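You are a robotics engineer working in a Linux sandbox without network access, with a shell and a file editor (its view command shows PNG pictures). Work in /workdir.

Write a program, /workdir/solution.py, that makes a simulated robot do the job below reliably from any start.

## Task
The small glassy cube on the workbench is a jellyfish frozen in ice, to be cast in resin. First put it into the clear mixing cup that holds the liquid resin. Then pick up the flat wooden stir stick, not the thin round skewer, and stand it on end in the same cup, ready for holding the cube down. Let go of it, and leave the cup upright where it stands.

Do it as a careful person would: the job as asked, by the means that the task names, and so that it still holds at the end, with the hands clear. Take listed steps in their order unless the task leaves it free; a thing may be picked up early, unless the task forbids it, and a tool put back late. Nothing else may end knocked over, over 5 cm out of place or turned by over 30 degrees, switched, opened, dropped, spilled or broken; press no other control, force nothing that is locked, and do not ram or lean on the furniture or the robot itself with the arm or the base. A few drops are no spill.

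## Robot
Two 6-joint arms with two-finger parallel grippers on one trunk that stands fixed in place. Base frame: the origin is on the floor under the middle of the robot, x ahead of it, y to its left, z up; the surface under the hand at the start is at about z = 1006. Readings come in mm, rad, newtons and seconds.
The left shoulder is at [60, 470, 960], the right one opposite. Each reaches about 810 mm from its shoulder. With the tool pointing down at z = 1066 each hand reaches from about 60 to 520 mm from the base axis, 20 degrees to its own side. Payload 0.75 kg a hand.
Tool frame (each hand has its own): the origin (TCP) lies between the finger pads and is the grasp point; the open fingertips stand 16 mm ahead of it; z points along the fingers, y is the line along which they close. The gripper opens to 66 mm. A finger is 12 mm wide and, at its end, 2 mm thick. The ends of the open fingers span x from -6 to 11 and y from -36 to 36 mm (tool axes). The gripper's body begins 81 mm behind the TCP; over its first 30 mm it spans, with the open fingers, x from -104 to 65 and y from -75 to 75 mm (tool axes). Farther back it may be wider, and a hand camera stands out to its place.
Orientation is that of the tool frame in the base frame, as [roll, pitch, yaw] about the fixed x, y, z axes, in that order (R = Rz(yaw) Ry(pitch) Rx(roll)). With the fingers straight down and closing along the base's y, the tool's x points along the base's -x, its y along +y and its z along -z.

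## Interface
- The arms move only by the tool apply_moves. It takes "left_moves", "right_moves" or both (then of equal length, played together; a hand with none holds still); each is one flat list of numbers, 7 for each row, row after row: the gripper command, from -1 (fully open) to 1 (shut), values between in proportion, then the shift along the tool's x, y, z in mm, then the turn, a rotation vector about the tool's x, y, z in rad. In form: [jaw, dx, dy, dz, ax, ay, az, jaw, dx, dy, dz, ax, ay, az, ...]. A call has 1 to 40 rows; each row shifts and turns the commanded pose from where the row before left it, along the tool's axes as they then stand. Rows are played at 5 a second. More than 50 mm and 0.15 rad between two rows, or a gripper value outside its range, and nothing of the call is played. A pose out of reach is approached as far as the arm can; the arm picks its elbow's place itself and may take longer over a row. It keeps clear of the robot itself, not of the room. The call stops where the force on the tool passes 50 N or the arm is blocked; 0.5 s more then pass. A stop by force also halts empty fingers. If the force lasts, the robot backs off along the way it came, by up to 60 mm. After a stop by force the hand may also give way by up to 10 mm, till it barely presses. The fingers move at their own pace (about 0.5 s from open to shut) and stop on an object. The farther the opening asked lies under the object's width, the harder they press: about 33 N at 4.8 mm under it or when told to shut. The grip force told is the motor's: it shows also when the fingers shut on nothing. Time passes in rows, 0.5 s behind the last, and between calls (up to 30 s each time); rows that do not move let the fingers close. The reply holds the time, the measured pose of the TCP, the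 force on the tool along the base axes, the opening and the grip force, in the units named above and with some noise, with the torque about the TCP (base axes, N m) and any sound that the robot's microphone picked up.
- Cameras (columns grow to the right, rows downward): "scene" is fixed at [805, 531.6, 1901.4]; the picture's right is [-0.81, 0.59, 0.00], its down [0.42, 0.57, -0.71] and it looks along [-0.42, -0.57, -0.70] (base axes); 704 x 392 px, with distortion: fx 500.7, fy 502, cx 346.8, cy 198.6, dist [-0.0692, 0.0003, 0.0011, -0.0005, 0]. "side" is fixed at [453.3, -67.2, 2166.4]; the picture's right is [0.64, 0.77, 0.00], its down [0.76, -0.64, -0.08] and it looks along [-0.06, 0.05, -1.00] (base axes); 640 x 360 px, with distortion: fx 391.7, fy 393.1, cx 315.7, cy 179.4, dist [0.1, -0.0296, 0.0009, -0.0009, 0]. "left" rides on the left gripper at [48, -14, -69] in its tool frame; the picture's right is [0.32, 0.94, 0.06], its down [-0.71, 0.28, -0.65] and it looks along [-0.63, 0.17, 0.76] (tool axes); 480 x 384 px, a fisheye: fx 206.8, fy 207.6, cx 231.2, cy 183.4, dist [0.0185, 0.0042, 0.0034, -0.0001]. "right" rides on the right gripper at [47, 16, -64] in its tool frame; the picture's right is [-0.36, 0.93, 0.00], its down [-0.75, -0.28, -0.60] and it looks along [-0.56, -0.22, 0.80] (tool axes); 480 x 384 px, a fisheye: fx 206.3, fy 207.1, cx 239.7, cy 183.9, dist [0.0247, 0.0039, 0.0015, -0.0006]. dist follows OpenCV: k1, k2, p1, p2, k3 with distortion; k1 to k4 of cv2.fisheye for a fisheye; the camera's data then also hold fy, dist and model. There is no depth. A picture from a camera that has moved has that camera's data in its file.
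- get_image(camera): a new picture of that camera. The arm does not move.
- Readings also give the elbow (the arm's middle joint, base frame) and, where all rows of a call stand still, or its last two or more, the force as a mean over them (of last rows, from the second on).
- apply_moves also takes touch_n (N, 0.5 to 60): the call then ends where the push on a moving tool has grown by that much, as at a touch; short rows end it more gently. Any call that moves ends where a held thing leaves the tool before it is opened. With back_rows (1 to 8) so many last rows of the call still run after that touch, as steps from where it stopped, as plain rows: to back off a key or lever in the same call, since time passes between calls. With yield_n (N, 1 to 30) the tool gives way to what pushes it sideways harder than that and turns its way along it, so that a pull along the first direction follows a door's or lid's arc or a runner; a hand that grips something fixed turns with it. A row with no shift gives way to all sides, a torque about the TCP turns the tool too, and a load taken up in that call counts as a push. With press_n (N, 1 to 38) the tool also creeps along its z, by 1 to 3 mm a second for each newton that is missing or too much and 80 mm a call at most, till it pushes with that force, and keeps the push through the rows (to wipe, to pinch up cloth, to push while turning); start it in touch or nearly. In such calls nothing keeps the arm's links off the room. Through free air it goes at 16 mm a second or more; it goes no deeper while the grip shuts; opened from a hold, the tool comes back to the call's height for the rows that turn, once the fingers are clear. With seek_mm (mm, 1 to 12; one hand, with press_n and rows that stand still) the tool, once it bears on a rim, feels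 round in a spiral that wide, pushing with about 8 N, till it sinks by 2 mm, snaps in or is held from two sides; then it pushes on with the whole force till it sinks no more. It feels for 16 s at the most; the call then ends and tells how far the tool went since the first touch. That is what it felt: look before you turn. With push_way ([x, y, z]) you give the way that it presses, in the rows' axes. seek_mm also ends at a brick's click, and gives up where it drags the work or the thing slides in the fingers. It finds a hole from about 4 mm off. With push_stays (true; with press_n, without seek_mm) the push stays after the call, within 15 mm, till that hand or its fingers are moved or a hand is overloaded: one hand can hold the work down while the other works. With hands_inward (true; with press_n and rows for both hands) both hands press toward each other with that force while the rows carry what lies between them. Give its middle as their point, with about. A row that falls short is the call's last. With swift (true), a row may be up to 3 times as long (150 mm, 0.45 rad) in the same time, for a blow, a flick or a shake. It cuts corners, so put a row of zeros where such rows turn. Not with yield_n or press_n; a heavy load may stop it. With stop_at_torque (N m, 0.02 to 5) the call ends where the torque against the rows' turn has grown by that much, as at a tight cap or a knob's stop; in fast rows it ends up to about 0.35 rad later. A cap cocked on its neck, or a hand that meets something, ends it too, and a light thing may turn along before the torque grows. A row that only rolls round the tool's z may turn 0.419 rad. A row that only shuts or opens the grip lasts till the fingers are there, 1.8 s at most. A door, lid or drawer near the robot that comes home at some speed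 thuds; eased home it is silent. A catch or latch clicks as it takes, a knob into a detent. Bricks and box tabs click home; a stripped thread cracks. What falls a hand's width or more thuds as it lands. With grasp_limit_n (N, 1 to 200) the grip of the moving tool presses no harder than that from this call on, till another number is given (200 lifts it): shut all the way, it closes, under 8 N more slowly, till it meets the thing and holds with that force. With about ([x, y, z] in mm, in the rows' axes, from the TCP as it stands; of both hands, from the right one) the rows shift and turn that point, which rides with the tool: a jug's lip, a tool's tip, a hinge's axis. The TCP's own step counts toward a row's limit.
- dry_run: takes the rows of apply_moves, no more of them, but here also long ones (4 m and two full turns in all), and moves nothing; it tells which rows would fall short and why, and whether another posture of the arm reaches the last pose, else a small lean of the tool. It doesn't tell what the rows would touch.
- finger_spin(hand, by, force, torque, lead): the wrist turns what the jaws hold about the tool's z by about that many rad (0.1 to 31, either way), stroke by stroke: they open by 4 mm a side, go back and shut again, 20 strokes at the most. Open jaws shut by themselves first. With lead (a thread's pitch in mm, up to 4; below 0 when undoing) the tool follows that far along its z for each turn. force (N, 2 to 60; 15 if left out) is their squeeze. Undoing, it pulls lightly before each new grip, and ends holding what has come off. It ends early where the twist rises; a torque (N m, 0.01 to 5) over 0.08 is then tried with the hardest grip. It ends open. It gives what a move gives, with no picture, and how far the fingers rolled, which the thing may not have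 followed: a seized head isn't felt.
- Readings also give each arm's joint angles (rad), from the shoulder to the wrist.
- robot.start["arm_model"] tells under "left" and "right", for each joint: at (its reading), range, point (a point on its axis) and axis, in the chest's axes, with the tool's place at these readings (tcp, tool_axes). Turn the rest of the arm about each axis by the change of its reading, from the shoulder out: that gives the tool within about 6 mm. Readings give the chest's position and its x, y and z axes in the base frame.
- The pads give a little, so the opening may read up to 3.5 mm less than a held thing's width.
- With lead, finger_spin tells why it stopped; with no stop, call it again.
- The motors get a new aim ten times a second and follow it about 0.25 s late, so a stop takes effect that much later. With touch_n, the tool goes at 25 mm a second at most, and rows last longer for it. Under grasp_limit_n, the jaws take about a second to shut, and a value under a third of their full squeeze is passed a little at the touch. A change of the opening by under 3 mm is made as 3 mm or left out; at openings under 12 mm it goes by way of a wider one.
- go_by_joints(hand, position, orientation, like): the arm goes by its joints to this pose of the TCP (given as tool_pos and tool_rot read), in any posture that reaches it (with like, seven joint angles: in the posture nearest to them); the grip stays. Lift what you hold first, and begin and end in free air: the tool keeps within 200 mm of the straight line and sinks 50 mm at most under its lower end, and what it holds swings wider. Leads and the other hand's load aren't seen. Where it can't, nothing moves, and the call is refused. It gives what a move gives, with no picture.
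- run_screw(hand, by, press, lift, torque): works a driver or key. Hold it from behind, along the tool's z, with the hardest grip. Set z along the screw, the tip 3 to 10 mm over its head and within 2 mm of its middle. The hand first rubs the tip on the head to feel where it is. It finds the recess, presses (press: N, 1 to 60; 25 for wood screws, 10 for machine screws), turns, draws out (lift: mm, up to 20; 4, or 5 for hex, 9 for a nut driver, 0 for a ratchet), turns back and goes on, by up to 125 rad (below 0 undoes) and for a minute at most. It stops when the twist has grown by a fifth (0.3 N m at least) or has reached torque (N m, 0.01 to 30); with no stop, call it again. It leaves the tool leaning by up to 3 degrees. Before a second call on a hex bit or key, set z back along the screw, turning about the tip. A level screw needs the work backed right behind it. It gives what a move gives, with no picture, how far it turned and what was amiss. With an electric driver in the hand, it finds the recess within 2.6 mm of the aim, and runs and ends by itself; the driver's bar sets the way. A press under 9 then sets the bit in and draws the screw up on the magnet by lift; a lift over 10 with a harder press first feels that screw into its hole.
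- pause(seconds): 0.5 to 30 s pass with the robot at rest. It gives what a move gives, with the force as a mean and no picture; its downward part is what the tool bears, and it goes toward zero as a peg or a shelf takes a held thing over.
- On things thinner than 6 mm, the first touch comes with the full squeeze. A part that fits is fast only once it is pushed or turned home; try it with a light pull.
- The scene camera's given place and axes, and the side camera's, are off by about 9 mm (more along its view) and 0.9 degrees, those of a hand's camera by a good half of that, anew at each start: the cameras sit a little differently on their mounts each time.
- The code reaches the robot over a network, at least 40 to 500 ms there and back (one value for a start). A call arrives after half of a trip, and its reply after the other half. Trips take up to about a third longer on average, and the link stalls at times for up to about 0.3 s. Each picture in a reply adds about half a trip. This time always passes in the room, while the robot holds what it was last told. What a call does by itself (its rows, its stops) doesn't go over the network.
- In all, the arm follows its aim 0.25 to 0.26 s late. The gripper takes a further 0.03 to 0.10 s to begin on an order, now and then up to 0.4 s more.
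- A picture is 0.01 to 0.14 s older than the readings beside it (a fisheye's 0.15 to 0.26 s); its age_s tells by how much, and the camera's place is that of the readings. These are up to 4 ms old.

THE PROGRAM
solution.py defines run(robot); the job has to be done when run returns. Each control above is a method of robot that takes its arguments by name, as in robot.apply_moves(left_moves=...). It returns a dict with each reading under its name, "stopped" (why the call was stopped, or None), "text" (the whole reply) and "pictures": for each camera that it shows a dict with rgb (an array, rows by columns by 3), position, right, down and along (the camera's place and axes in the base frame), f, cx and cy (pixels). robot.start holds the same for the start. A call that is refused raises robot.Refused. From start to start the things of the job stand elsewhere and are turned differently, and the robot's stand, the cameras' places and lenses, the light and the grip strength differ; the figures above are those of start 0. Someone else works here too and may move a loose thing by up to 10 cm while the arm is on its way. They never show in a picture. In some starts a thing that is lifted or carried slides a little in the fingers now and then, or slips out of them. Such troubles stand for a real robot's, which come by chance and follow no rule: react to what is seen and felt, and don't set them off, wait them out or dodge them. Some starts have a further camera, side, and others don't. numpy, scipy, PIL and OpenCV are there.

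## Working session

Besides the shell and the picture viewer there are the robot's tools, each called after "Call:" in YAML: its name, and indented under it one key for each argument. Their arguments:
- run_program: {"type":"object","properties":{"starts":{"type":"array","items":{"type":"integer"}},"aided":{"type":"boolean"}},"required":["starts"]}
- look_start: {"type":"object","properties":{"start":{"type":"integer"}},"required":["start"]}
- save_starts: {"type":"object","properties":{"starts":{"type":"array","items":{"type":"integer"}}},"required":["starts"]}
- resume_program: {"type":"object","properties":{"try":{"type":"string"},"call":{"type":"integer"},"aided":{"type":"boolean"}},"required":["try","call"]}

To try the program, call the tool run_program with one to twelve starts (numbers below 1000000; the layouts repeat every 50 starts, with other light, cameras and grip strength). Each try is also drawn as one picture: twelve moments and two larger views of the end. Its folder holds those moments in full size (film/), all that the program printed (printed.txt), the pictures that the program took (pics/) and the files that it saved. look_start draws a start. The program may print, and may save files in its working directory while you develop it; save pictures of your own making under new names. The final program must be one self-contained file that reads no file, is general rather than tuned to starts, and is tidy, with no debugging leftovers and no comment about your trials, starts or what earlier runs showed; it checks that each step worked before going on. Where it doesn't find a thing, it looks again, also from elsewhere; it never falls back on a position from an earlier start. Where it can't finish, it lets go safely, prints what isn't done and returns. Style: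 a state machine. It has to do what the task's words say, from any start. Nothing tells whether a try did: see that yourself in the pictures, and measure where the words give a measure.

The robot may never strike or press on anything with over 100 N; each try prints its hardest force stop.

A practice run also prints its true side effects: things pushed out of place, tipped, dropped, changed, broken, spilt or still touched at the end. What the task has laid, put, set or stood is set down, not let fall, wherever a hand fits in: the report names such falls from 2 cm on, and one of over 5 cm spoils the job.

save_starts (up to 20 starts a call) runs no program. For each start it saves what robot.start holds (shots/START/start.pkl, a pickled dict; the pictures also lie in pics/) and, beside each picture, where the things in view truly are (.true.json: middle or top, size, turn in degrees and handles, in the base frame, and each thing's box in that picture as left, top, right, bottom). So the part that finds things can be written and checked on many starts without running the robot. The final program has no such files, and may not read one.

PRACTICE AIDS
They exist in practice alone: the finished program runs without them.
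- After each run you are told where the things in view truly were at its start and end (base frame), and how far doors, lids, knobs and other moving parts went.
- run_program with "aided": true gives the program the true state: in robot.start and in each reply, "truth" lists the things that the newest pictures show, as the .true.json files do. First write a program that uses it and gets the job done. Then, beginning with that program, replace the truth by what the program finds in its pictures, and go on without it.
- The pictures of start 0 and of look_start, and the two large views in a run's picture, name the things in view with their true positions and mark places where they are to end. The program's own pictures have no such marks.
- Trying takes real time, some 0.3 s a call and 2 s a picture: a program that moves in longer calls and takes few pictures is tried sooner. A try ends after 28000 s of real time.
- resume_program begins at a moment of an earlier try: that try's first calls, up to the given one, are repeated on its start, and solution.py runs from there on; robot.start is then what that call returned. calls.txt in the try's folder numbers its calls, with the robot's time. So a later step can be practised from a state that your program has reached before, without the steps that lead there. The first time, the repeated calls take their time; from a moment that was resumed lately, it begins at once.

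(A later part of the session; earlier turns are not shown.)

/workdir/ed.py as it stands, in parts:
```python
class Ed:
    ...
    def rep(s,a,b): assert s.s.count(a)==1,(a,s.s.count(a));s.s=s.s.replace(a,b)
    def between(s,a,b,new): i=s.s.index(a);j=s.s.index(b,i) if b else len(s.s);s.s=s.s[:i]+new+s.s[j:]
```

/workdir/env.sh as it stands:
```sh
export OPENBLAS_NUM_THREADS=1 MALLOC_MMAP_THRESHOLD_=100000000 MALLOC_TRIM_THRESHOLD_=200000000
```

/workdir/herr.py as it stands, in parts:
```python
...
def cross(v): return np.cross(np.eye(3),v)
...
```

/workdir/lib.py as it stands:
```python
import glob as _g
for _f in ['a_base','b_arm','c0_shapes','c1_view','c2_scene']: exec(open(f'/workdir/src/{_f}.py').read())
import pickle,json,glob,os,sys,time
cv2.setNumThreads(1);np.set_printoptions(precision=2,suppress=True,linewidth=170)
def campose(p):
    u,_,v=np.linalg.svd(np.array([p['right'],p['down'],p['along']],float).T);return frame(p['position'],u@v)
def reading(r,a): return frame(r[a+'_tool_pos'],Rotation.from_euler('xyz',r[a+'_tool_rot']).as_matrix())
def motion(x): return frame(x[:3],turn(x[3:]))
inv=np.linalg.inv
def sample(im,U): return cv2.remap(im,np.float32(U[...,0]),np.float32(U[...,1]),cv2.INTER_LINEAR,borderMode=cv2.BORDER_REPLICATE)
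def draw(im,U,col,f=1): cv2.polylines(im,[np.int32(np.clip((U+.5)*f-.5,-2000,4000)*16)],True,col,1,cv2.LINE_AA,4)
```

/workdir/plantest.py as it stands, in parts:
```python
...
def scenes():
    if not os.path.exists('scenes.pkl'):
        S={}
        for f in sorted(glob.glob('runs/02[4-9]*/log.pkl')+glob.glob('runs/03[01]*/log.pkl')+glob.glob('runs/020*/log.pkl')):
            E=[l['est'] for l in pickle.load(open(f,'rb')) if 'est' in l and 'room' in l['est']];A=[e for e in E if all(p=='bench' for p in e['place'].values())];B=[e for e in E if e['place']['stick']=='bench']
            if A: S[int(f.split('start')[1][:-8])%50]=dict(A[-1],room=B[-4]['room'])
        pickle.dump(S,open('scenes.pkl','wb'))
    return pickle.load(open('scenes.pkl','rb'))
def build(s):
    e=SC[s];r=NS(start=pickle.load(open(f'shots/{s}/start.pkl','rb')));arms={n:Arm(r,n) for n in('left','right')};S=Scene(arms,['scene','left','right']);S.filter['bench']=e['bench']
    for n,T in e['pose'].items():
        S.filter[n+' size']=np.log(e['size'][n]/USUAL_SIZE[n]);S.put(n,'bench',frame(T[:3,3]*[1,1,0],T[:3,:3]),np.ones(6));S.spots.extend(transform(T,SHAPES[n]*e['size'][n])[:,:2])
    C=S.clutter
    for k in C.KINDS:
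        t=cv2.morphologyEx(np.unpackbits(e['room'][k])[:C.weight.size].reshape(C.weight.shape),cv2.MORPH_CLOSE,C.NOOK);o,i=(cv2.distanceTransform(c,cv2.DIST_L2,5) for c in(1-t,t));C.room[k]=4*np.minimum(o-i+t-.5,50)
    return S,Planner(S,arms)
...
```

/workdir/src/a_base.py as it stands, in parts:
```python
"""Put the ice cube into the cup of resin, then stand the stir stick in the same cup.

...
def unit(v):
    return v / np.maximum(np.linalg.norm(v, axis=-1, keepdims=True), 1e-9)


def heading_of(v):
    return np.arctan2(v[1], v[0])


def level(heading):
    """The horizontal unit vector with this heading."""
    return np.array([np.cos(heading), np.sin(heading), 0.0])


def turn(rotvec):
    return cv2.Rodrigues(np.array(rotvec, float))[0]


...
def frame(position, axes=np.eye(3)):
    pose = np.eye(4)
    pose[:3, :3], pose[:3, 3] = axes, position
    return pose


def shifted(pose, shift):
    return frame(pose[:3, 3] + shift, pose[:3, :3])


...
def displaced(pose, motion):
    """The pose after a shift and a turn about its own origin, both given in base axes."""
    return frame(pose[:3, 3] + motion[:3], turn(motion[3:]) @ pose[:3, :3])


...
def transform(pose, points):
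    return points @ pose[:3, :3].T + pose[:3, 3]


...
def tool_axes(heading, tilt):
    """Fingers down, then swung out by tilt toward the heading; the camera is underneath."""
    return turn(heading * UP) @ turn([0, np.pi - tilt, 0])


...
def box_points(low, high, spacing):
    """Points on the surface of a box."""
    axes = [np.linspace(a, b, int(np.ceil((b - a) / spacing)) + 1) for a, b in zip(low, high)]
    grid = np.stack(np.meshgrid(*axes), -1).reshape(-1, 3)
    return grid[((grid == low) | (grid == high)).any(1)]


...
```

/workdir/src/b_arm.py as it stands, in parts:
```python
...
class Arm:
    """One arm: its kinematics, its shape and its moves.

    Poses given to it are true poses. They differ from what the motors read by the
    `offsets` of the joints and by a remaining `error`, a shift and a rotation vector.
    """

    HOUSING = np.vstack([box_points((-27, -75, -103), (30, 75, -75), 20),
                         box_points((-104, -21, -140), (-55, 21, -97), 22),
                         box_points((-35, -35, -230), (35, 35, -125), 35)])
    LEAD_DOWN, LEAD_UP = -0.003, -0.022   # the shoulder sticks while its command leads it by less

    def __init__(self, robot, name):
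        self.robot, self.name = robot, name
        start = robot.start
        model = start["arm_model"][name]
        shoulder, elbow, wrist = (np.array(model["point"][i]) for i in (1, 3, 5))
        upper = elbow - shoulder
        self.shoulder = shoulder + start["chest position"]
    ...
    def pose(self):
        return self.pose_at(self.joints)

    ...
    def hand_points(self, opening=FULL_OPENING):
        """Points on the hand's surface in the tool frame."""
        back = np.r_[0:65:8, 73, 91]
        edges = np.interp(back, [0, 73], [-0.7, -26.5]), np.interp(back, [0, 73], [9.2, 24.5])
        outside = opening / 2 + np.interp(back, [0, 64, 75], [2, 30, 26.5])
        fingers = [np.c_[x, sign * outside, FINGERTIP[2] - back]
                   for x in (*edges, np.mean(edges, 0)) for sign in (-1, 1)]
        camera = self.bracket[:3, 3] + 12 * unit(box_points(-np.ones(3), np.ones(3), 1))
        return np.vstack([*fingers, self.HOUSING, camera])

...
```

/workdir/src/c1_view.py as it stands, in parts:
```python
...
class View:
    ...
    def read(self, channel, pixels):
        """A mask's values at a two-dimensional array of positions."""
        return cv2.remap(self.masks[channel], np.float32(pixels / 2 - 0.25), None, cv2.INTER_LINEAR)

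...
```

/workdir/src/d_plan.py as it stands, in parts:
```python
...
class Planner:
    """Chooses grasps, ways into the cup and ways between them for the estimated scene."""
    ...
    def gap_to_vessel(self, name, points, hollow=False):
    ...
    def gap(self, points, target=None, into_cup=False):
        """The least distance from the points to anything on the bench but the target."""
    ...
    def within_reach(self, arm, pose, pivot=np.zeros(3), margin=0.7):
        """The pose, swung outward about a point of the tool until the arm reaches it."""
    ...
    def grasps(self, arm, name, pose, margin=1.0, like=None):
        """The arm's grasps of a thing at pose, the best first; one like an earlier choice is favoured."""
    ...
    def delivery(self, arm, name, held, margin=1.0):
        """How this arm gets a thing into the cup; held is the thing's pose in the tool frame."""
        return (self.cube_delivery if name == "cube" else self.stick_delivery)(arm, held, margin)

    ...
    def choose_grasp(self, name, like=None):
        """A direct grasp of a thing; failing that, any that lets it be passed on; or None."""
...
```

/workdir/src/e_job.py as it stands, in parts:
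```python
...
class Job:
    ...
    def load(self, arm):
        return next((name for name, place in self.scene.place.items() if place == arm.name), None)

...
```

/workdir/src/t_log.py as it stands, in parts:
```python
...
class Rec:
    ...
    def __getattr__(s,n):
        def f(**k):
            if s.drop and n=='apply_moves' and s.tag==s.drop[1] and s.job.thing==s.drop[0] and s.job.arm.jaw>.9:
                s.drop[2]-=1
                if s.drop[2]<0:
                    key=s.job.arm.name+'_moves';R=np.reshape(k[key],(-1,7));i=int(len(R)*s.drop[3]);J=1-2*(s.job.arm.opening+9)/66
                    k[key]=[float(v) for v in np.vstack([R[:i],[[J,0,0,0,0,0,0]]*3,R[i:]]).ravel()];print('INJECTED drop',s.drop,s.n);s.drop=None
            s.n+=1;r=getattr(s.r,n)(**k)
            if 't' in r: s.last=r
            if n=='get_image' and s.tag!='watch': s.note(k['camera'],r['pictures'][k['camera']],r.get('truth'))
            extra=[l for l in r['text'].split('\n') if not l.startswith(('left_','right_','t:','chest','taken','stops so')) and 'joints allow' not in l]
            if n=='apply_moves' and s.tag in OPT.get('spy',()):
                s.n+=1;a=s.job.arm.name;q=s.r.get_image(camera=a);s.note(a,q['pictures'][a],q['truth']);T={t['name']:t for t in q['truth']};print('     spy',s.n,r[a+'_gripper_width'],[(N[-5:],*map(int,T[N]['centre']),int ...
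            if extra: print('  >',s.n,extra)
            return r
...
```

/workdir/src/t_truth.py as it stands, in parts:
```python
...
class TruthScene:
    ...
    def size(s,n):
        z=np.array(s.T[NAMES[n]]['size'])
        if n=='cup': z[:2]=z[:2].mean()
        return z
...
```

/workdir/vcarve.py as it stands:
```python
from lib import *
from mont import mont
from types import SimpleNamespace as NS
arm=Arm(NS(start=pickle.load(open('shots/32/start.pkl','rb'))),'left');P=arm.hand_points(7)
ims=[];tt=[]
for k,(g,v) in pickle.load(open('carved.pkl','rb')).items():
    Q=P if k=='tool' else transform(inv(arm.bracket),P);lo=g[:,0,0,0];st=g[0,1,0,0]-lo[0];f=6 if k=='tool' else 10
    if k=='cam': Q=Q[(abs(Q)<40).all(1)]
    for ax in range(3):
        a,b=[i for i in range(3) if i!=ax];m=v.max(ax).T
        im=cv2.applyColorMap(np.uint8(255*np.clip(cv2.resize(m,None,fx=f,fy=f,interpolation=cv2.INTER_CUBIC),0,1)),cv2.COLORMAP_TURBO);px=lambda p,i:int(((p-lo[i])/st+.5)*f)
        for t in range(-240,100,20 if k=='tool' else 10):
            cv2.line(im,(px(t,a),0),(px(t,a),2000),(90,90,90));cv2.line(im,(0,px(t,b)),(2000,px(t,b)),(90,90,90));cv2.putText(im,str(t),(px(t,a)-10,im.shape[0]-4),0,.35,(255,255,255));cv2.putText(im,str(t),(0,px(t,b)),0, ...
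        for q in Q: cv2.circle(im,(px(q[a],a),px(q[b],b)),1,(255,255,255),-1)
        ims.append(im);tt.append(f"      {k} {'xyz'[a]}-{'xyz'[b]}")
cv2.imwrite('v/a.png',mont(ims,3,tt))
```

View /workdir/v/a.png

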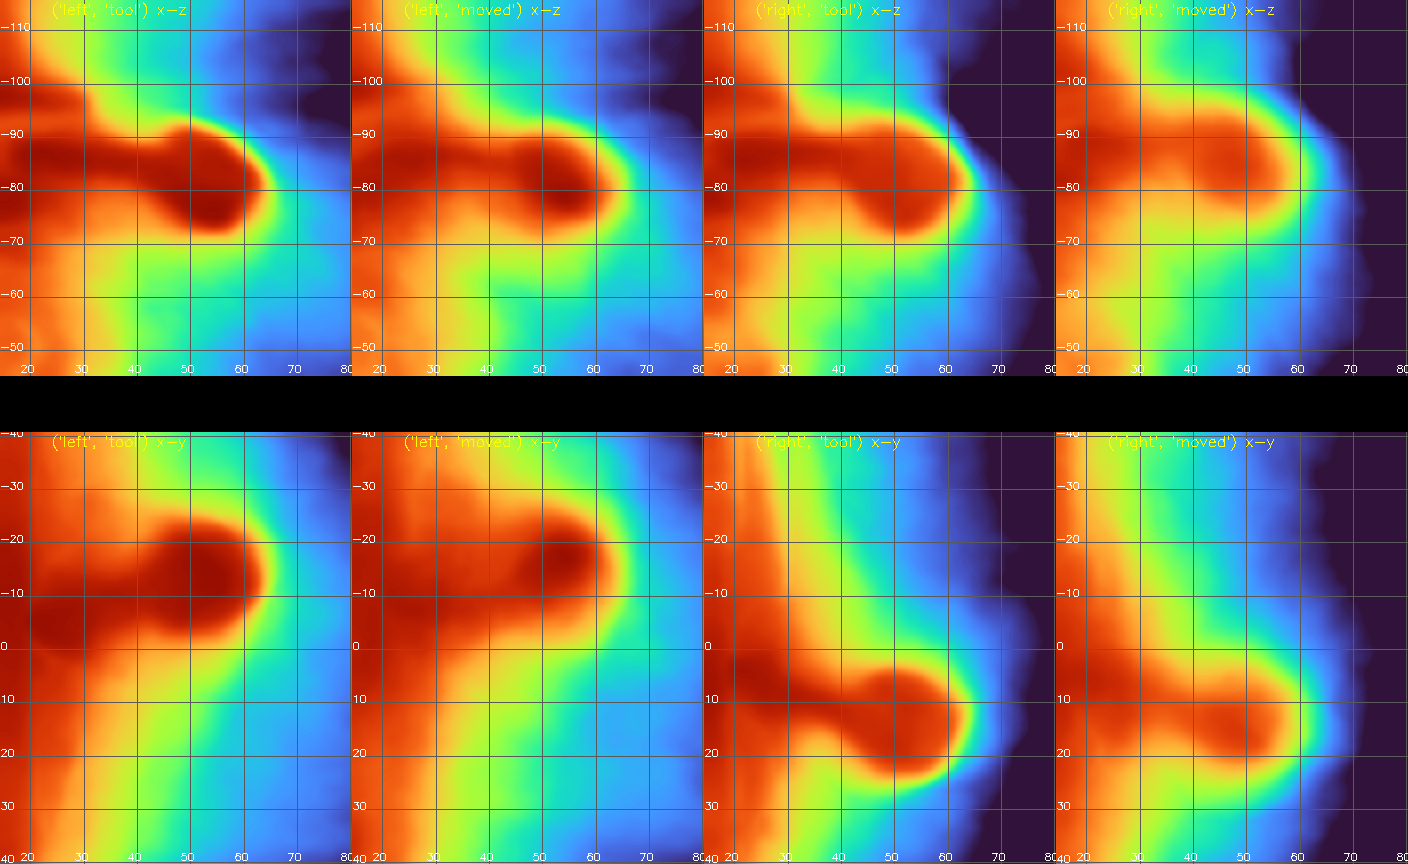

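```bash
cd /workdir && . ./env.sh && cp -r src src_bak6 && cat > /tmp/e2.py <<'EOF'
from ed import Ed
with Ed('src/b_arm.py') as e:
    e.between('    HOUSING = ','    LEAD_DOWN','''    # Points on the hand behind its fingers: the rail, the wrist, a slanting box, and that box's bracket.
    HOUSING = np.vstack([box_points((-27, -77, -101), (30, 77, -73), 10),
                         box_points((-35, -35, -230), (35, 35, -110), 24),
                         box_points((-24, -25, -13), (24, 25, 13), 10) @ turn([0, -0.4, 0]) - [90, 0, 116],
                         box_points((-62, -15, -135), (-45, 15, -112), 15),
                         box_points((-45, -17, -112), (-30, 17, -78), 17)])
''')
    e.rep('''        camera = self.bracket[:3, 3] + 12 * unit(box_points(-np.ones(3), np.ones(3), 1))
''','''        camera = [52, -13.5 * self.side, -81] + 14 * unit(box_points(-np.ones(3), np.ones(3), 0.7))
''')
EOF
python - < /tmp/e2.py && sed -i 's/,.left.);P=/,"right");P=/' vcarve.py && python vcarve.py && cat > /tmp/cmp.py <<'EOF'
import plantest
from plantest import *
plantest.SC=SC=scenes()
NEW=Arm.hand_points;ns={};exec(open('src_bak6/a_base.py').read()+open('src_bak6/b_arm.py').read(),ns)
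def OLD(s,o=66): return ns['Arm'].hand_points(NS(bracket=s.bracket,HOUSING=ns['Arm'].HOUSING),o)
deg=lambda T:round(float(np.degrees(np.arccos(-T[2,2]))))
def f(s):
    o=f'{s:2d}'
    for n in('cube','stick'):
      for hp in(OLD,NEW):
        Arm.hand_points=hp;S,P=build(s)
        if n=='stick': S.place['cube']='cup'
        t=time.process_time();G=P.choose_grasp(n);t=time.process_time()-t
        if not G: o+=' | none';continue
        held=inv(G.pose)@S.pose(n);D=P.delivery(G.arm,n,held,.8)
        o+=f' | {G.arm.name[0]}{deg(G.pose)} g{P.gap(transform(G.pose,NEW(G.arm,G.opening)[66:]),n):3.0f}'
        if D and n=='cube':
            R=D.poses[-1];o+=f' up{(R@held)[2,3]-S.bench-.63*S.size("cup")[2]:3.0f} t{deg(R)} g{P.gap(transform(R,NEW(G.arm,54)[66:]),n,True):3.0f}'
        elif D: o+=f' g{P.gap(transform(D.poses[-1],NEW(G.arm,45)),n):3.0f}'
        o+=f' {t:.1f}s'
    return o
with Pool(2) as p: print('\n'.join(p.map(f,sorted(SC),1)))
EOF
python - < /tmp/cmp.py
```

```text
 0 | l25 g 81 up 36 t43 g 45 1.1s | l25 g 81 up 36 t43 g 45 1.3s | r16 g 25 g 45 0.5s | r16 g 25 g 45 0.5s
 1 | l25 g125 up 39 t55 g 51 1.3s | l25 g125 up 39 t55 g 51 1.5s | r16 g 15 g 33 0.3s | r16 g 15 g 33 0.3s
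 2 | l25 g 70 up 24 t27 g 29 0.5s | l25 g 70 up 24 t27 g 29 0.6s | r30 g 23 g 16 0.3s | r25 g 26 g 17 0.3s
 3 | r53 g 23 up 24 t19 g 44 0.8s | r53 g 23 up 24 t19 g 44 0.9s | r11 g 10 g 40 0.2s | r11 g 10 g 40 0.2s
 4 | l21 g 42 up 18 t7 g 49 0.8s | l21 g 42 up 18 t7 g 49 1.0s | r30 g 34 g 17 0.3s | r30 g 34 g 50 0.3s
 5 | l21 g 59 up 24 t23 g 48 0.5s | l21 g 59 up 24 t23 g 48 0.6s | r30 g 64 g 39 0.4s | r30 g 64 g 39 0.4s
 6 | r21 g153 up 33 t43 g 41 1.4s | r21 g153 up 33 t43 g 41 1.5s | r30 g 34 g 47 0.4s | r30 g 34 g 47 0.4s
 7 | l25 g 96 up 30 t35 g 44 0.7s | l25 g 96 up 30 t35 g 44 0.8s | r30 g 20 g 17 0.2s | r30 g 21 g 46 0.3s
 8 | l21 g143 up 33 t39 g 32 1.0s | l21 g143 up 33 t39 g 32 1.2s | r30 g 23 g 25 0.3s | r30 g 23 g 25 0.4s
 9 | r25 g193 up 33 t39 g 42 0.9s | r25 g193 up 33 t39 g 42 1.1s | r30 g 54 g 44 0.3s | r30 g 54 g 44 0.4s
10 | l25 g 80 up 21 t27 g 35 0.6s | l25 g 80 up 21 t27 g 35 0.7s | r30 g 20 g 46 0.2s | r30 g 20 g 46 0.2s
11 | r21 g 45 up 18 t15 g 50 0.7s | r21 g 45 up 18 t15 g 50 0.9s | r25 g 23 g 31 0.2s | r25 g 23 g 31 0.2s
12 | l25 g 49 up 36 t47 g 54 0.6s | l25 g 49 up 36 t47 g 54 0.8s | r30 g 24 g 37 0.2s | r30 g 24 g 37 0.2s
13 | l25 g170 up 33 t39 g 44 0.7s | l25 g170 up 33 t39 g 44 0.9s | l39 g 11 g 57 0.7s | r30 g 34 g 41 0.7s
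14 | l25 g177 up 39 t47 g 50 0.8s | l25 g177 up 39 t47 g 50 1.0s | r11 g  4 g 18 0.4s | r11 g  4 g 18 0.5s
15 | l21 g 70 up 21 t19 g 50 0.8s | l21 g 70 up 21 t19 g 50 1.1s | r16 g 23 g 24 0.2s | r16 g 23 g 24 0.2s
16 | l25 g 54 up 36 t47 g 40 1.5s | l25 g 54 up 36 t47 g 40 1.7s | r30 g 20 g 36 0.4s | r30 g 20 g 36 0.4s
17 | r53 g 83 up 36 t51 g 39 0.8s | r53 g 83 up 36 t51 g 39 0.9s | r30 g 76 g  8 0.8s | r30 g 73 g 41 0.8s
18 | l21 g128 up 21 t23 g 30 0.3s | l21 g128 up 21 t23 g 30 0.4s | r30 g 34 g 13 0.5s | r30 g 34 g 38 0.6s
19 | l25 g 81 up 30 t43 g 41 1.4s | l25 g 81 up 30 t43 g 41 1.6s | r21 g 13 g 34 0.3s | r21 g 13 g 34 0.4s
20 | r21 g 57 up 18 t15 g 50 0.9s | r21 g 57 up 18 t15 g 50 1.1s | r25 g 23 g 17 0.2s | r30 g 17 g 19 0.2s
21 | l25 g 87 up 39 t51 g 42 0.8s | l25 g 87 up 39 t51 g 42 1.0s | r30 g 24 g 31 0.4s | r30 g 24 g 31 0.4s
22 | l25 g119 up 36 t47 g 37 0.8s | l25 g119 up 36 t47 g 37 1.0s | l30 g 90 g 43 0.8s | l30 g 90 g 43 0.8s
23 | r48 g 63 up 33 t39 g 43 1.1s | r48 g 63 up 33 t39 g 43 1.2s | r30 g 38 g 30 0.3s | r30 g 38 g 30 0.3s
24 | r48 g 48 up 21 t7 g 50 1.0s | r48 g 48 up 21 t7 g 50 1.2s | r21 g  9 g 39 0.2s | r21 g  9 g 39 0.2s
25 | r30 g 44 up 18 t27 g 38 0.8s | r30 g 44 up 18 t27 g 38 1.0s | r30 g 17 g  6 0.2s | r30 g 17 g 27 0.3s
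26 | l25 g 47 up 39 t59 g 30 0.7s | l25 g 47 up 39 t59 g 30 0.8s | r30 g 23 g 29 0.3s | r30 g 23 g 29 0.3s
27 | l16 g 44 up 21 t19 g 49 0.4s | l16 g 44 up 21 t19 g 49 0.5s | r30 g 32 g 39 0.3s | r30 g 32 g 39 0.3s
28 | l25 g 41 up 39 t51 g 41 0.8s | l25 g 41 up 39 t51 g 41 0.9s | r25 g 35 g 37 0.5s | r25 g 35 g 37 0.6s
29 | r44 g105 up 33 t47 g 39 1.4s | r44 g105 up 33 t47 g 39 1.5s | r30 g 36 g  7 0.3s | r30 g 36 g 40 0.4s
30 | r16 g 20 up 48 t67 g 32 1.4s | r16 g 20 up 48 t67 g 32 1.7s | none | none
31 | l25 g 58 up 36 t43 g 45 0.9s | l25 g 58 up 36 t43 g 45 1.0s | r25 g 23 g 54 0.5s | r30 g 17 g 49 0.5s
32 | l25 g125 up 33 t43 g 41 0.8s | l25 g125 up 33 t43 g 41 1.0s | none | none
33 | l16 g 57 up 21 t11 g 52 0.4s | l16 g 57 up 21 t11 g 52 0.5s | r30 g 23 g 44 0.2s | r30 g 23 g 44 0.3s
34 | r25 g103 up 36 t47 g 40 1.5s | r25 g103 up 36 t47 g 40 1.6s | none | none
35 | l25 g149 up 39 t51 g 50 0.8s | l25 g149 up 39 t51 g 50 0.9s | r30 g 34 g 28 0.2s | r30 g 34 g 28 0.3s
37 | r21 g135 up 33 t43 g 41 1.6s | r21 g135 up 33 t43 g 41 1.9s | r25 g 23 g 44 0.3s | r30 g 17 g 44 0.4s
38 | l25 g 32 up 42 t63 g  5 0.7s | l25 g 32 up 42 t63 g  5 0.7s | r30 g 28 g 40 0.3s | r30 g 28 g 40 0.3s
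39 | l25 g 72 up 27 t31 g 37 1.3s | l25 g 72 up 27 t31 g 37 1.6s | r30 g 33 g 15 0.3s | r25 g 25 g 18 0.3s
```

View /workdir/v/a.png

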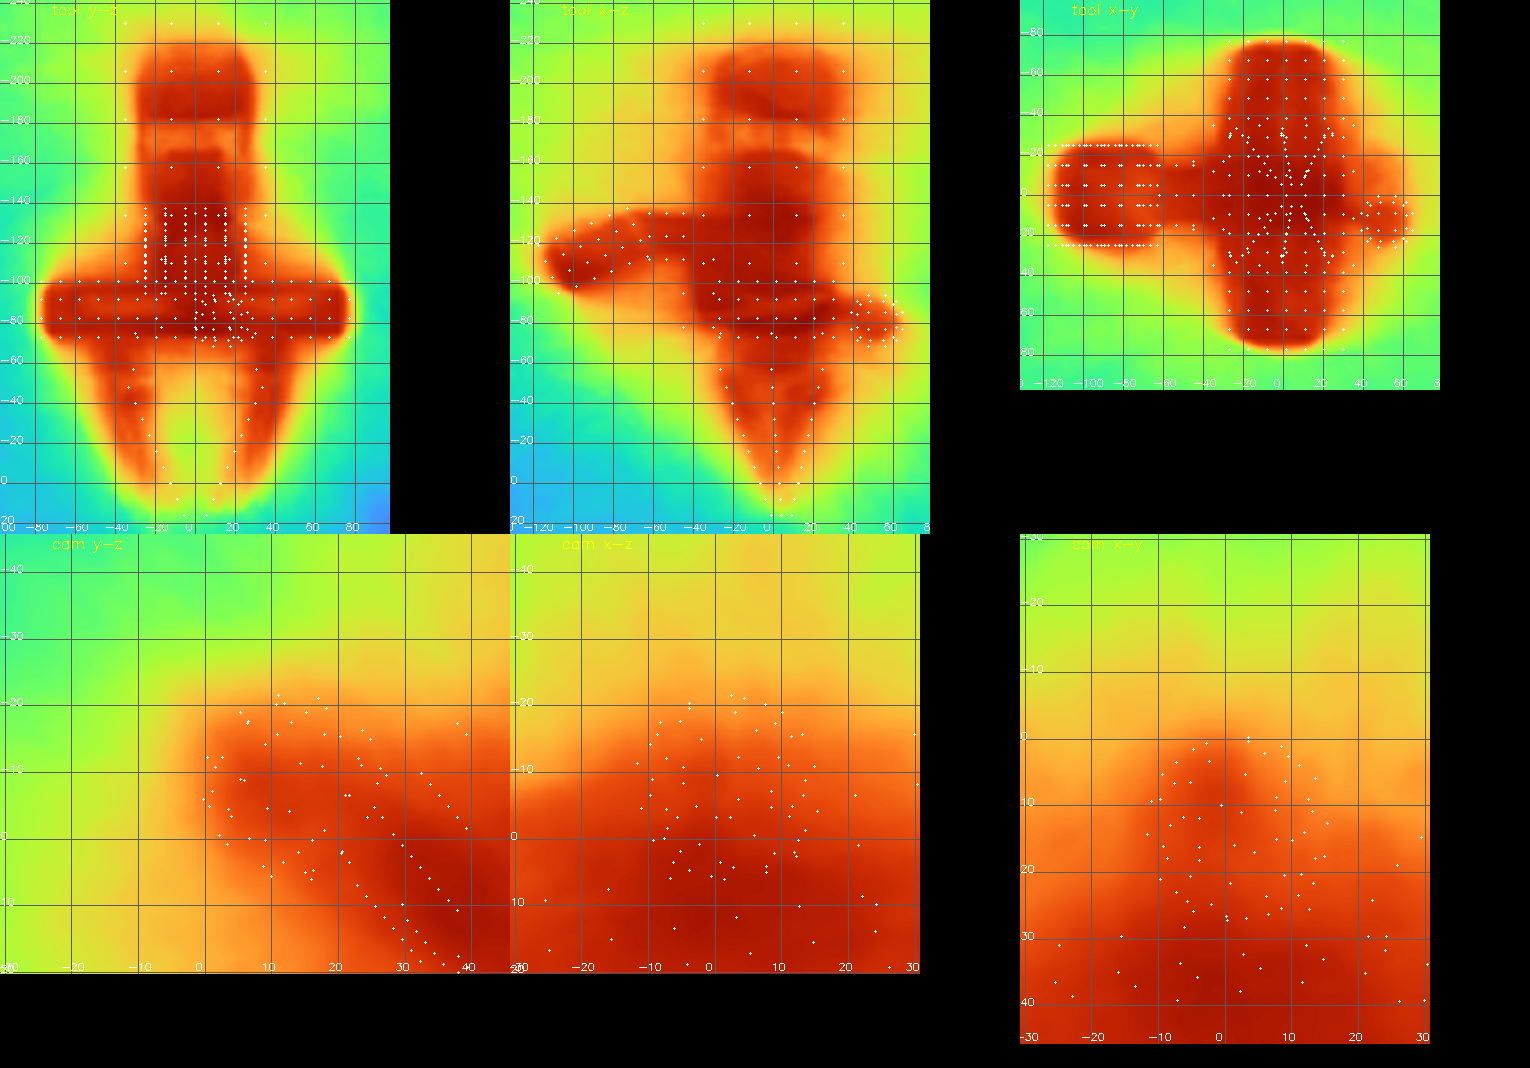

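```bash
cd /workdir && . ./env.sh && cat > gsweep.py <<'EOF'
"""gsweep.py RUNS: true-model gaps of the hand to tin/cup for each logged sweep"""
from plantest import *
arms={n:Arm(NS(start=pickle.load(open('shots/32/start.pkl','rb'))),n) for n in('left','right')}
for d in sys.argv[1:]:
    L=pickle.load(open(d+'/log.pkl','rb'));cur={};E=[]
    for l in L:
        for t in l['truth'] or []: cur[t['name']]=t
        if 'est' in l: E.append((l,dict(cur)))
    for (a,A),(b,B) in zip(E,E[1:]):
        e=a['est'];H=e['hand'][a['cam']];h=transform(H,FINGERTIP)[2]-e['bench']
        if a['tag']=='sweep' and h<50:
            P=Planner(NS(size=lambda n:e['size'][n],pose=lambda n:e['pose'][n]),arms);Q=arms[a['cam']].hand_points(7);W=transform(H,Q);W=W-(W[:,2].min()-e['bench'])*UP
            T=e['pose']['stick'];pull=-np.sign(T[0,1])*T[:3,1];o=''
            for n in('tin','cup'):
                g=[round(P.gap_to_vessel(n,W+s)) for s in(75*UP,50*UP,28*UP,14*UP,0,20*pull,40*pull)];k=np.argmin([P.gap_to_vessel(n,w[None]) for w in W]);o+=f' {n}{g}{Q[k].round() if min(g)<15 else ""}' if min(g)<40 else ''
            print(d[5:],'turn',B['stir stick']['yaw']-A['stir stick']['yaw'],'tin',round(np.linalg.norm(np.subtract(B['stick tin']['centre'],A['stick tin']['centre']))),o)
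EOF
python gsweep.py runs/038* runs/039* runs/04*
```

```text
038_start480 turn 21.0 tin 1  tin[64, 61, 39, 26, 14, 18, 22][-107.  -15.  -95.] cup[18, 5, 4, 5, 5, 19, 34][ 65.  18. -85.]
038_start482 turn 33.0 tin 8  tin[34, 29, 19, 9, 0, 6, 15][-107.   -5.  -95.] cup[12, 10, 12, 13, 13, 27, 43][ 65.  -9. -85.]
038_start484 turn -3.0 tin 17  tin[50, 29, 16, 16, 16, 21, 31]
038_start484 turn -3.0 tin 22  tin[52, 38, 21, 18, 18, 20, 29]
038_start530 turn 20.0 tin 0  tin[66, 59, 38, 25, 12, 16, 20][-107.  -15.  -95.] cup[18, 4, 3, 3, 4, 17, 33][ 65.  18. -85.]
038_start532 turn 41.0 tin 4  tin[42, 38, 24, 13, 2, 10, 19][-107.  -15.  -95.] cup[6, 2, 3, 4, 5, 19, 36][ 65.  -9. -85.]
038_start534 turn -14.0 tin 3  tin[65, 47, 35, 31, 31, 24, 22]
038_start580 turn 19.0 tin 2  tin[67, 60, 38, 25, 13, 16, 20][-107.  -15.  -95.] cup[16, 2, 2, 3, 4, 16, 31][ 65.  18. -85.]
038_start582 turn 40.0 tin 5  tin[44, 39, 24, 13, 1, 10, 19][-107.  -15.  -95.] cup[5, 0, 1, 2, 3, 17, 33][ 65.  -9. -85.]
038_start584 turn -4.0 tin 15  tin[51, 29, 17, 17, 17, 21, 31]
038_start584 turn -8.0 tin 16  tin[51, 38, 21, 16, 16, 19, 28]
039_start484 turn -7.0 tin 12  tin[62, 44, 34, 32, 31, 20, 14][ 65.   9. -85.]
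039_start484 turn -15.0 tin 1  tin[62, 44, 32, 30, 30, 18, 11][ 65.   9. -85.]
039_start584 turn -10.0 tin 9  tin[46, 32, 31, 31, 31, 33, 23]
039_start630 turn 12.0 tin 4  tin[55, 45, 38, 24, 10, 10, 10][-107.  -25.  -95.] cup[29, 15, 14, 15, 16, 19, 28][  30.   77. -101.]
039_start632 turn 23.0 tin 15  tin[50, 44, 28, 16, 5, 14, 21][-107.   15.  -95.] cup[4, -2, -1, 0, 1, 13, 29][ 65.  -9. -85.]
039_start634 turn -11.0 tin 7  tin[64, 45, 34, 31, 31, 20, 15]
039_start684 turn -9.0 tin 10  tin[49, 30, 19, 18, 18, 4, -4][ 62.   4. -84.]
040_start632 turn 16.0 tin 21  tin[45, 45, 34, 23, 12, 20, 23][-107.    5.  -95.] cup[0, -2, 0, 1, 1, 12, 27][ 65. -18. -85.]
040_start680 turn 10.0 tin 13  tin[67, 63, 46, 35, 29, 37, 31] cup[23, 6, 5, 6, 6, 16, 30][ 65.   9. -85.]
040_start682 turn 3.0 tin 30  tin[29, 27, 24, 23, 15, 16, 20] cup[18, 20, 14, 12, 10, 15, 20][  35.   35. -134.]
040_start682 turn 15.0 tin 18  tin[51, 51, 45, 33, 22, 26, 31] cup[8, 8, 9, 10, 9, 23, 40][  35.   35. -134.]
040_start730 turn 9.0 tin 11  tin[66, 62, 48, 38, 30, 39, 30] cup[24, 6, 5, 5, 6, 16, 30][ 65.   9. -85.]
040_start732 turn 11.0 tin 21  tin[38, 38, 30, 19, 9, 17, 23][-107.  -15.  -95.] cup[3, 2, 3, 4, 5, 19, 35][ 65.  -9. -85.]
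040_start734 turn -10.0 tin 11  tin[50, 39, 34, 31, 31, 18, 8][ 62.   4. -84.]
041_start484 turn -16.0 tin 3  tin[67, 48, 36, 33, 33, 26, 24]
041_start584 turn -13.0 tin 3  tin[66, 47, 36, 33, 33, 26, 24]
041_start632 turn -8.0 tin 37  tin[33, 31, 20, 10, -1, 9, 13][-107.  -15.  -95.] cup[13, 10, 11, 12, 13, 26, 42][ 65.  -9. -85.]
041_start632 turn 0.0 tin 64  tin[2, -6, -6, -6, -6, -9, -4][ 65.  -9. -85.]
041_start632 turn 9.0 tin 0  cup[26, 21, 22, 23, 24, 38, 54]
041_start634 turn -15.0 tin 2  tin[65, 46, 35, 32, 32, 25, 24]
041_start680 turn 20.0 tin 0  tin[65, 59, 38, 24, 12, 16, 20][-107.  -15.  -95.] cup[18, 4, 3, 4, 5, 18, 34][ 65.  18. -85.]
041_start682 turn 27.0 tin 14  tin[43, 38, 24, 13, 2, 9, 19][-107.  -15.  -95.] cup[6, 1, 3, 3, 4, 19, 35][ 65.  -9. -85.]
041_start684 turn -8.0 tin 11  tin[54, 33, 20, 18, 18, 9, 5][ 65.   9. -85.]
041_start730 turn 18.0 tin 0  tin[64, 55, 34, 21, 9, 13, 19][-107.  -15.  -95.] cup[21, 7, 6, 7, 8, 22, 39][ 65.  18. -85.]
041_start732 turn 0.0 tin 3  tin[31, 28, 18, 9, 1, 7, 13][-107.   -5.  -95.] cup[15, 13, 14, 15, 16, 30, 45][ 65.  -9. -85.]
041_start732 turn 0.0 tin 8  tin[34, 31, 21, 9, -1, 7, 12][-107.  -15.  -95.] cup[13, 10, 12, 12, 13, 27, 43][ 65.  -9. -85.]
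041_start732 turn 13.0 tin 23  tin[51, 45, 26, 14, 3, 10, 19][-107.   -5.  -95.] cup[6, 2, 3, 4, 5, 20, 36][ 65.  -9. -85.]
041_start734 turn -15.0 tin 1  tin[65, 47, 35, 32, 32, 25, 23]
041_start782 turn -4.0 tin 26  tin[33, 29, 19, 10, 0, 8, 14][-107.  -15.  -95.] cup[14, 11, 13, 14, 14, 28, 44][ 65.  -9. -85.]
041_start782 turn 0.0 tin 0  tin[52, 30, 11, 1, -7, -3, 3][-107.   15.  -95.] cup[17, 0, -1, 0, 1, 17, 35][ 65.  -9. -77.]
041_start782 turn -1.0 tin 9  tin[54, 32, 13, 4, -5, -1, 6][-107.   15.  -95.] cup[15, 0, -1, 0, 1, 18, 36][ 65.  -9. -77.]
041_start782 turn 23.0 tin 0  tin[82, 61, 43, 33, 23, 25, 31] cup[8, 2, 3, 4, 5, 22, 38][ 62.  -4. -84.]
041_start784 turn -11.0 tin 6  tin[67, 48, 36, 33, 33, 26, 24]
```

```bash
cd /workdir && . ./env.sh && cat > /tmp/opt.py <<'EOF'
import plantest
from plantest import *
plantest.SC=SC=scenes()
def f(s):
    S,P=build(s);S.place['cube']='cup';pose,(length,width,_)=S.pose('stick'),S.size('stick');O=[]
    for arm,end in itertools.product(P.arms.values(),(-1,1)):
        along=end*level(heading_of(pose[:,0]));sense=np.sign(np.cross(UP,along)@(arm.shoulder-pose[:3,3]));pull=sense*np.cross(UP,along);hand=arm.hand_points(7)
        A=[a for a in(.2,.3,.45,.6) if P.grasps(arm,'stick',displaced(pose,np.r_[0,0,0,sense*a*UP]),2.0)]
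        if not A: continue
        angle=max(A[0],.3)
        for inset,lean,roll,tilt in itertools.product((10,16,26),np.arange(7)/10,np.r_[np.arange(.3,1.4,.2),np.arange(.3,1.4,.2)-np.pi],(.2,.45,.6)):
            spot=pose[:3,3]+(length/2-inset)*along-(width/2+12)*pull
            axes=turn(lean*np.cross(UP,along))@tool_axes(heading_of(-pull),tilt)@turn(-sense*roll*UP)
            first=P.within_reach(arm,frame(spot-axes@FINGERTIP,axes),FINGERTIP,1.5)
            if first is None: continue
            first=shifted(first,(S.bench-transform(first,hand)[:,2].min())*UP);W=transform(first,hand);st=(10+(length/2-inset)*np.tan(angle))*pull
            g=[round(P.gap(W+d,'stick')) for d in(60*UP,30*UP,0,st/2,st)]
            O.append((-min(g),arm.name,end,angle,inset,round(float(lean),1),round(float(roll),1),tilt,round(float(np.degrees(np.arccos(-first[2,2])))),g))
    O.sort();seen=set();o=f'== {s}\n'
    for x in O:
        k=(x[4],x[6],x[8]<36)
        if k not in seen and len(seen)<22: seen.add(k);o+=str(x)+'\n'
    return o
with Pool(2) as p: print(''.join(p.map(f,(30,32),1)))
EOF
python - < /tmp/opt.py
```

```text
== 30
(-30, 'right', 1, 0.3, 10, 0.6, -2.6, 0.6, 61, [34, 31, 31, 30, 34])
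(-27, 'right', 1, 0.3, 10, 0.6, -2.8, 0.6, 55, [47, 37, 27, 27, 32])
(-25, 'right', 1, 0.3, 10, 0.3, 1.3, 0.6, 38, [31, 26, 25, 29, 35])
(-25, 'right', 1, 0.3, 16, 0.6, -2.6, 0.6, 61, [32, 29, 26, 25, 29])
(-22, 'right', 1, 0.3, 16, 0.3, 1.3, 0.6, 38, [30, 22, 22, 23, 29])
(-21, 'right', 1, 0.3, 16, 0.6, -2.8, 0.2, 55, [46, 33, 21, 21, 26])
(-20, 'right', 1, 0.3, 26, 0.4, 1.3, 0.6, 41, [24, 20, 20, 21, 26])
(-19, 'right', 1, 0.3, 10, 0.5, -2.4, 0.6, 44, [23, 19, 21, 37, 37])
(-18, 'right', 1, 0.3, 16, 0.5, -2.4, 0.6, 44, [26, 21, 18, 33, 31])
(-18, 'right', 1, 0.3, 26, 0.6, -2.6, 0.6, 61, [29, 25, 19, 18, 21])
(-18, 'right', 1, 0.3, 26, 0.6, -2.4, 0.6, 47, [25, 23, 18, 31, 34])
(-17, 'right', 1, 0.3, 10, 0.6, -2.2, 0.6, 47, [17, 18, 19, 29, 43])
(-16, 'right', 1, 0.3, 26, 0.4, -2.6, 0.2, 25, [21, 16, 17, 24, 19])
(-15, 'right', 1, 0.3, 10, 0.5, 1.1, 0.6, 44, [17, 15, 17, 31, 45])
(-15, 'right', 1, 0.3, 10, 0.6, -2.0, 0.6, 47, [20, 18, 15, 25, 35])
(-15, 'right', 1, 0.3, 16, 0.4, -2.6, 0.45, 34, [24, 19, 20, 22, 15])
(-15, 'right', 1, 0.3, 16, 0.6, 1.1, 0.6, 47, [15, 17, 15, 27, 41])
(-15, 'right', 1, 0.3, 26, 0.5, -2.8, 0.2, 31, [20, 15, 16, 23, 19])
(-14, 'right', -1, 0.45, 10, 0.5, 0.5, 0.45, 40, [27, 14, 14, 17, 14])
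(-14, 'right', -1, 0.45, 10, 0.6, 0.7, 0.6, 47, [27, 14, 14, 27, 27])
(-14, 'right', 1, 0.3, 10, 0.1, 1.3, 0.6, 35, [20, 14, 14, 15, 22])
(-14, 'right', 1, 0.3, 10, 0.4, -2.6, 0.45, 34, [20, 14, 16, 27, 20])
== 32
(-10, 'left', 1, 0.3, 26, 0.4, -1.8, 0.2, 34, [15, 17, 10, 10, 14])
(-9, 'left', 1, 0.3, 26, 0.6, -1.8, 0.45, 42, [16, 13, 9, 13, 18])
(-8, 'left', 1, 0.3, 16, 0.4, -1.8, 0.2, 34, [8, 10, 10, 10, 17])
(-8, 'left', 1, 0.3, 16, 0.5, -1.8, 0.45, 38, [12, 14, 8, 9, 18])
(-7, 'left', 1, 0.3, 10, 0.5, -1.8, 0.45, 38, [9, 10, 7, 9, 15])
(-7, 'left', 1, 0.3, 16, 0.5, -2.4, 0.6, 44, [7, 9, 7, 13, 8])
(-6, 'left', 1, 0.3, 26, 0.6, -2.4, 0.6, 47, [11, 12, 6, 15, 10])
(-5, 'left', 1, 0.3, 26, 0.5, -2.0, 0.2, 39, [5, 6, 5, 13, 20])
(-4, 'left', 1, 0.3, 10, 0.4, -1.8, 0.2, 34, [4, 6, 7, 11, 18])
(-4, 'left', 1, 0.3, 10, 0.6, -2.2, 0.6, 47, [4, 6, 4, 15, 32])
(-4, 'left', 1, 0.3, 10, 0.6, -2.0, 0.6, 47, [11, 13, 4, 13, 25])
(-3, 'left', 1, 0.3, 10, 0.4, -2.4, 0.6, 41, [9, 9, 5, 8, 3])
(-3, 'left', 1, 0.3, 26, 0.6, -2.2, 0.45, 42, [3, 5, 3, 12, 22])
(-2, 'left', 1, 0.3, 10, 0.5, -2.6, 0.6, 44, [3, 2, 4, 4, 3])
(-2, 'left', 1, 0.3, 16, 0.4, -2.0, 0.2, 34, [2, 3, 3, 8, 17])
(-2, 'left', 1, 0.3, 16, 0.5, -2.6, 0.6, 44, [7, 7, 9, 2, 2])
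(-2, 'left', 1, 0.3, 16, 0.6, -2.2, 0.6, 47, [8, 9, 2, 11, 28])
(-2, 'left', 1, 0.3, 16, 0.6, -2.0, 0.45, 42, [2, 4, 5, 16, 22])
(-2, 'left', 1, 0.3, 26, 0.6, -2.8, 0.45, 42, [5, 3, 5, 3, 2])
(-2, 'left', 1, 0.3, 26, 0.6, -2.6, 0.6, 47, [8, 10, 11, 4, 2])
(-1, 'left', 1, 0.3, 16, 0.6, -2.8, 0.6, 47, [2, 2, 4, 1, 4])
(-1, 'left', 1, 0.3, 26, 0.4, -2.2, 0.2, 34, [6, 7, 1, 7, 13])
```

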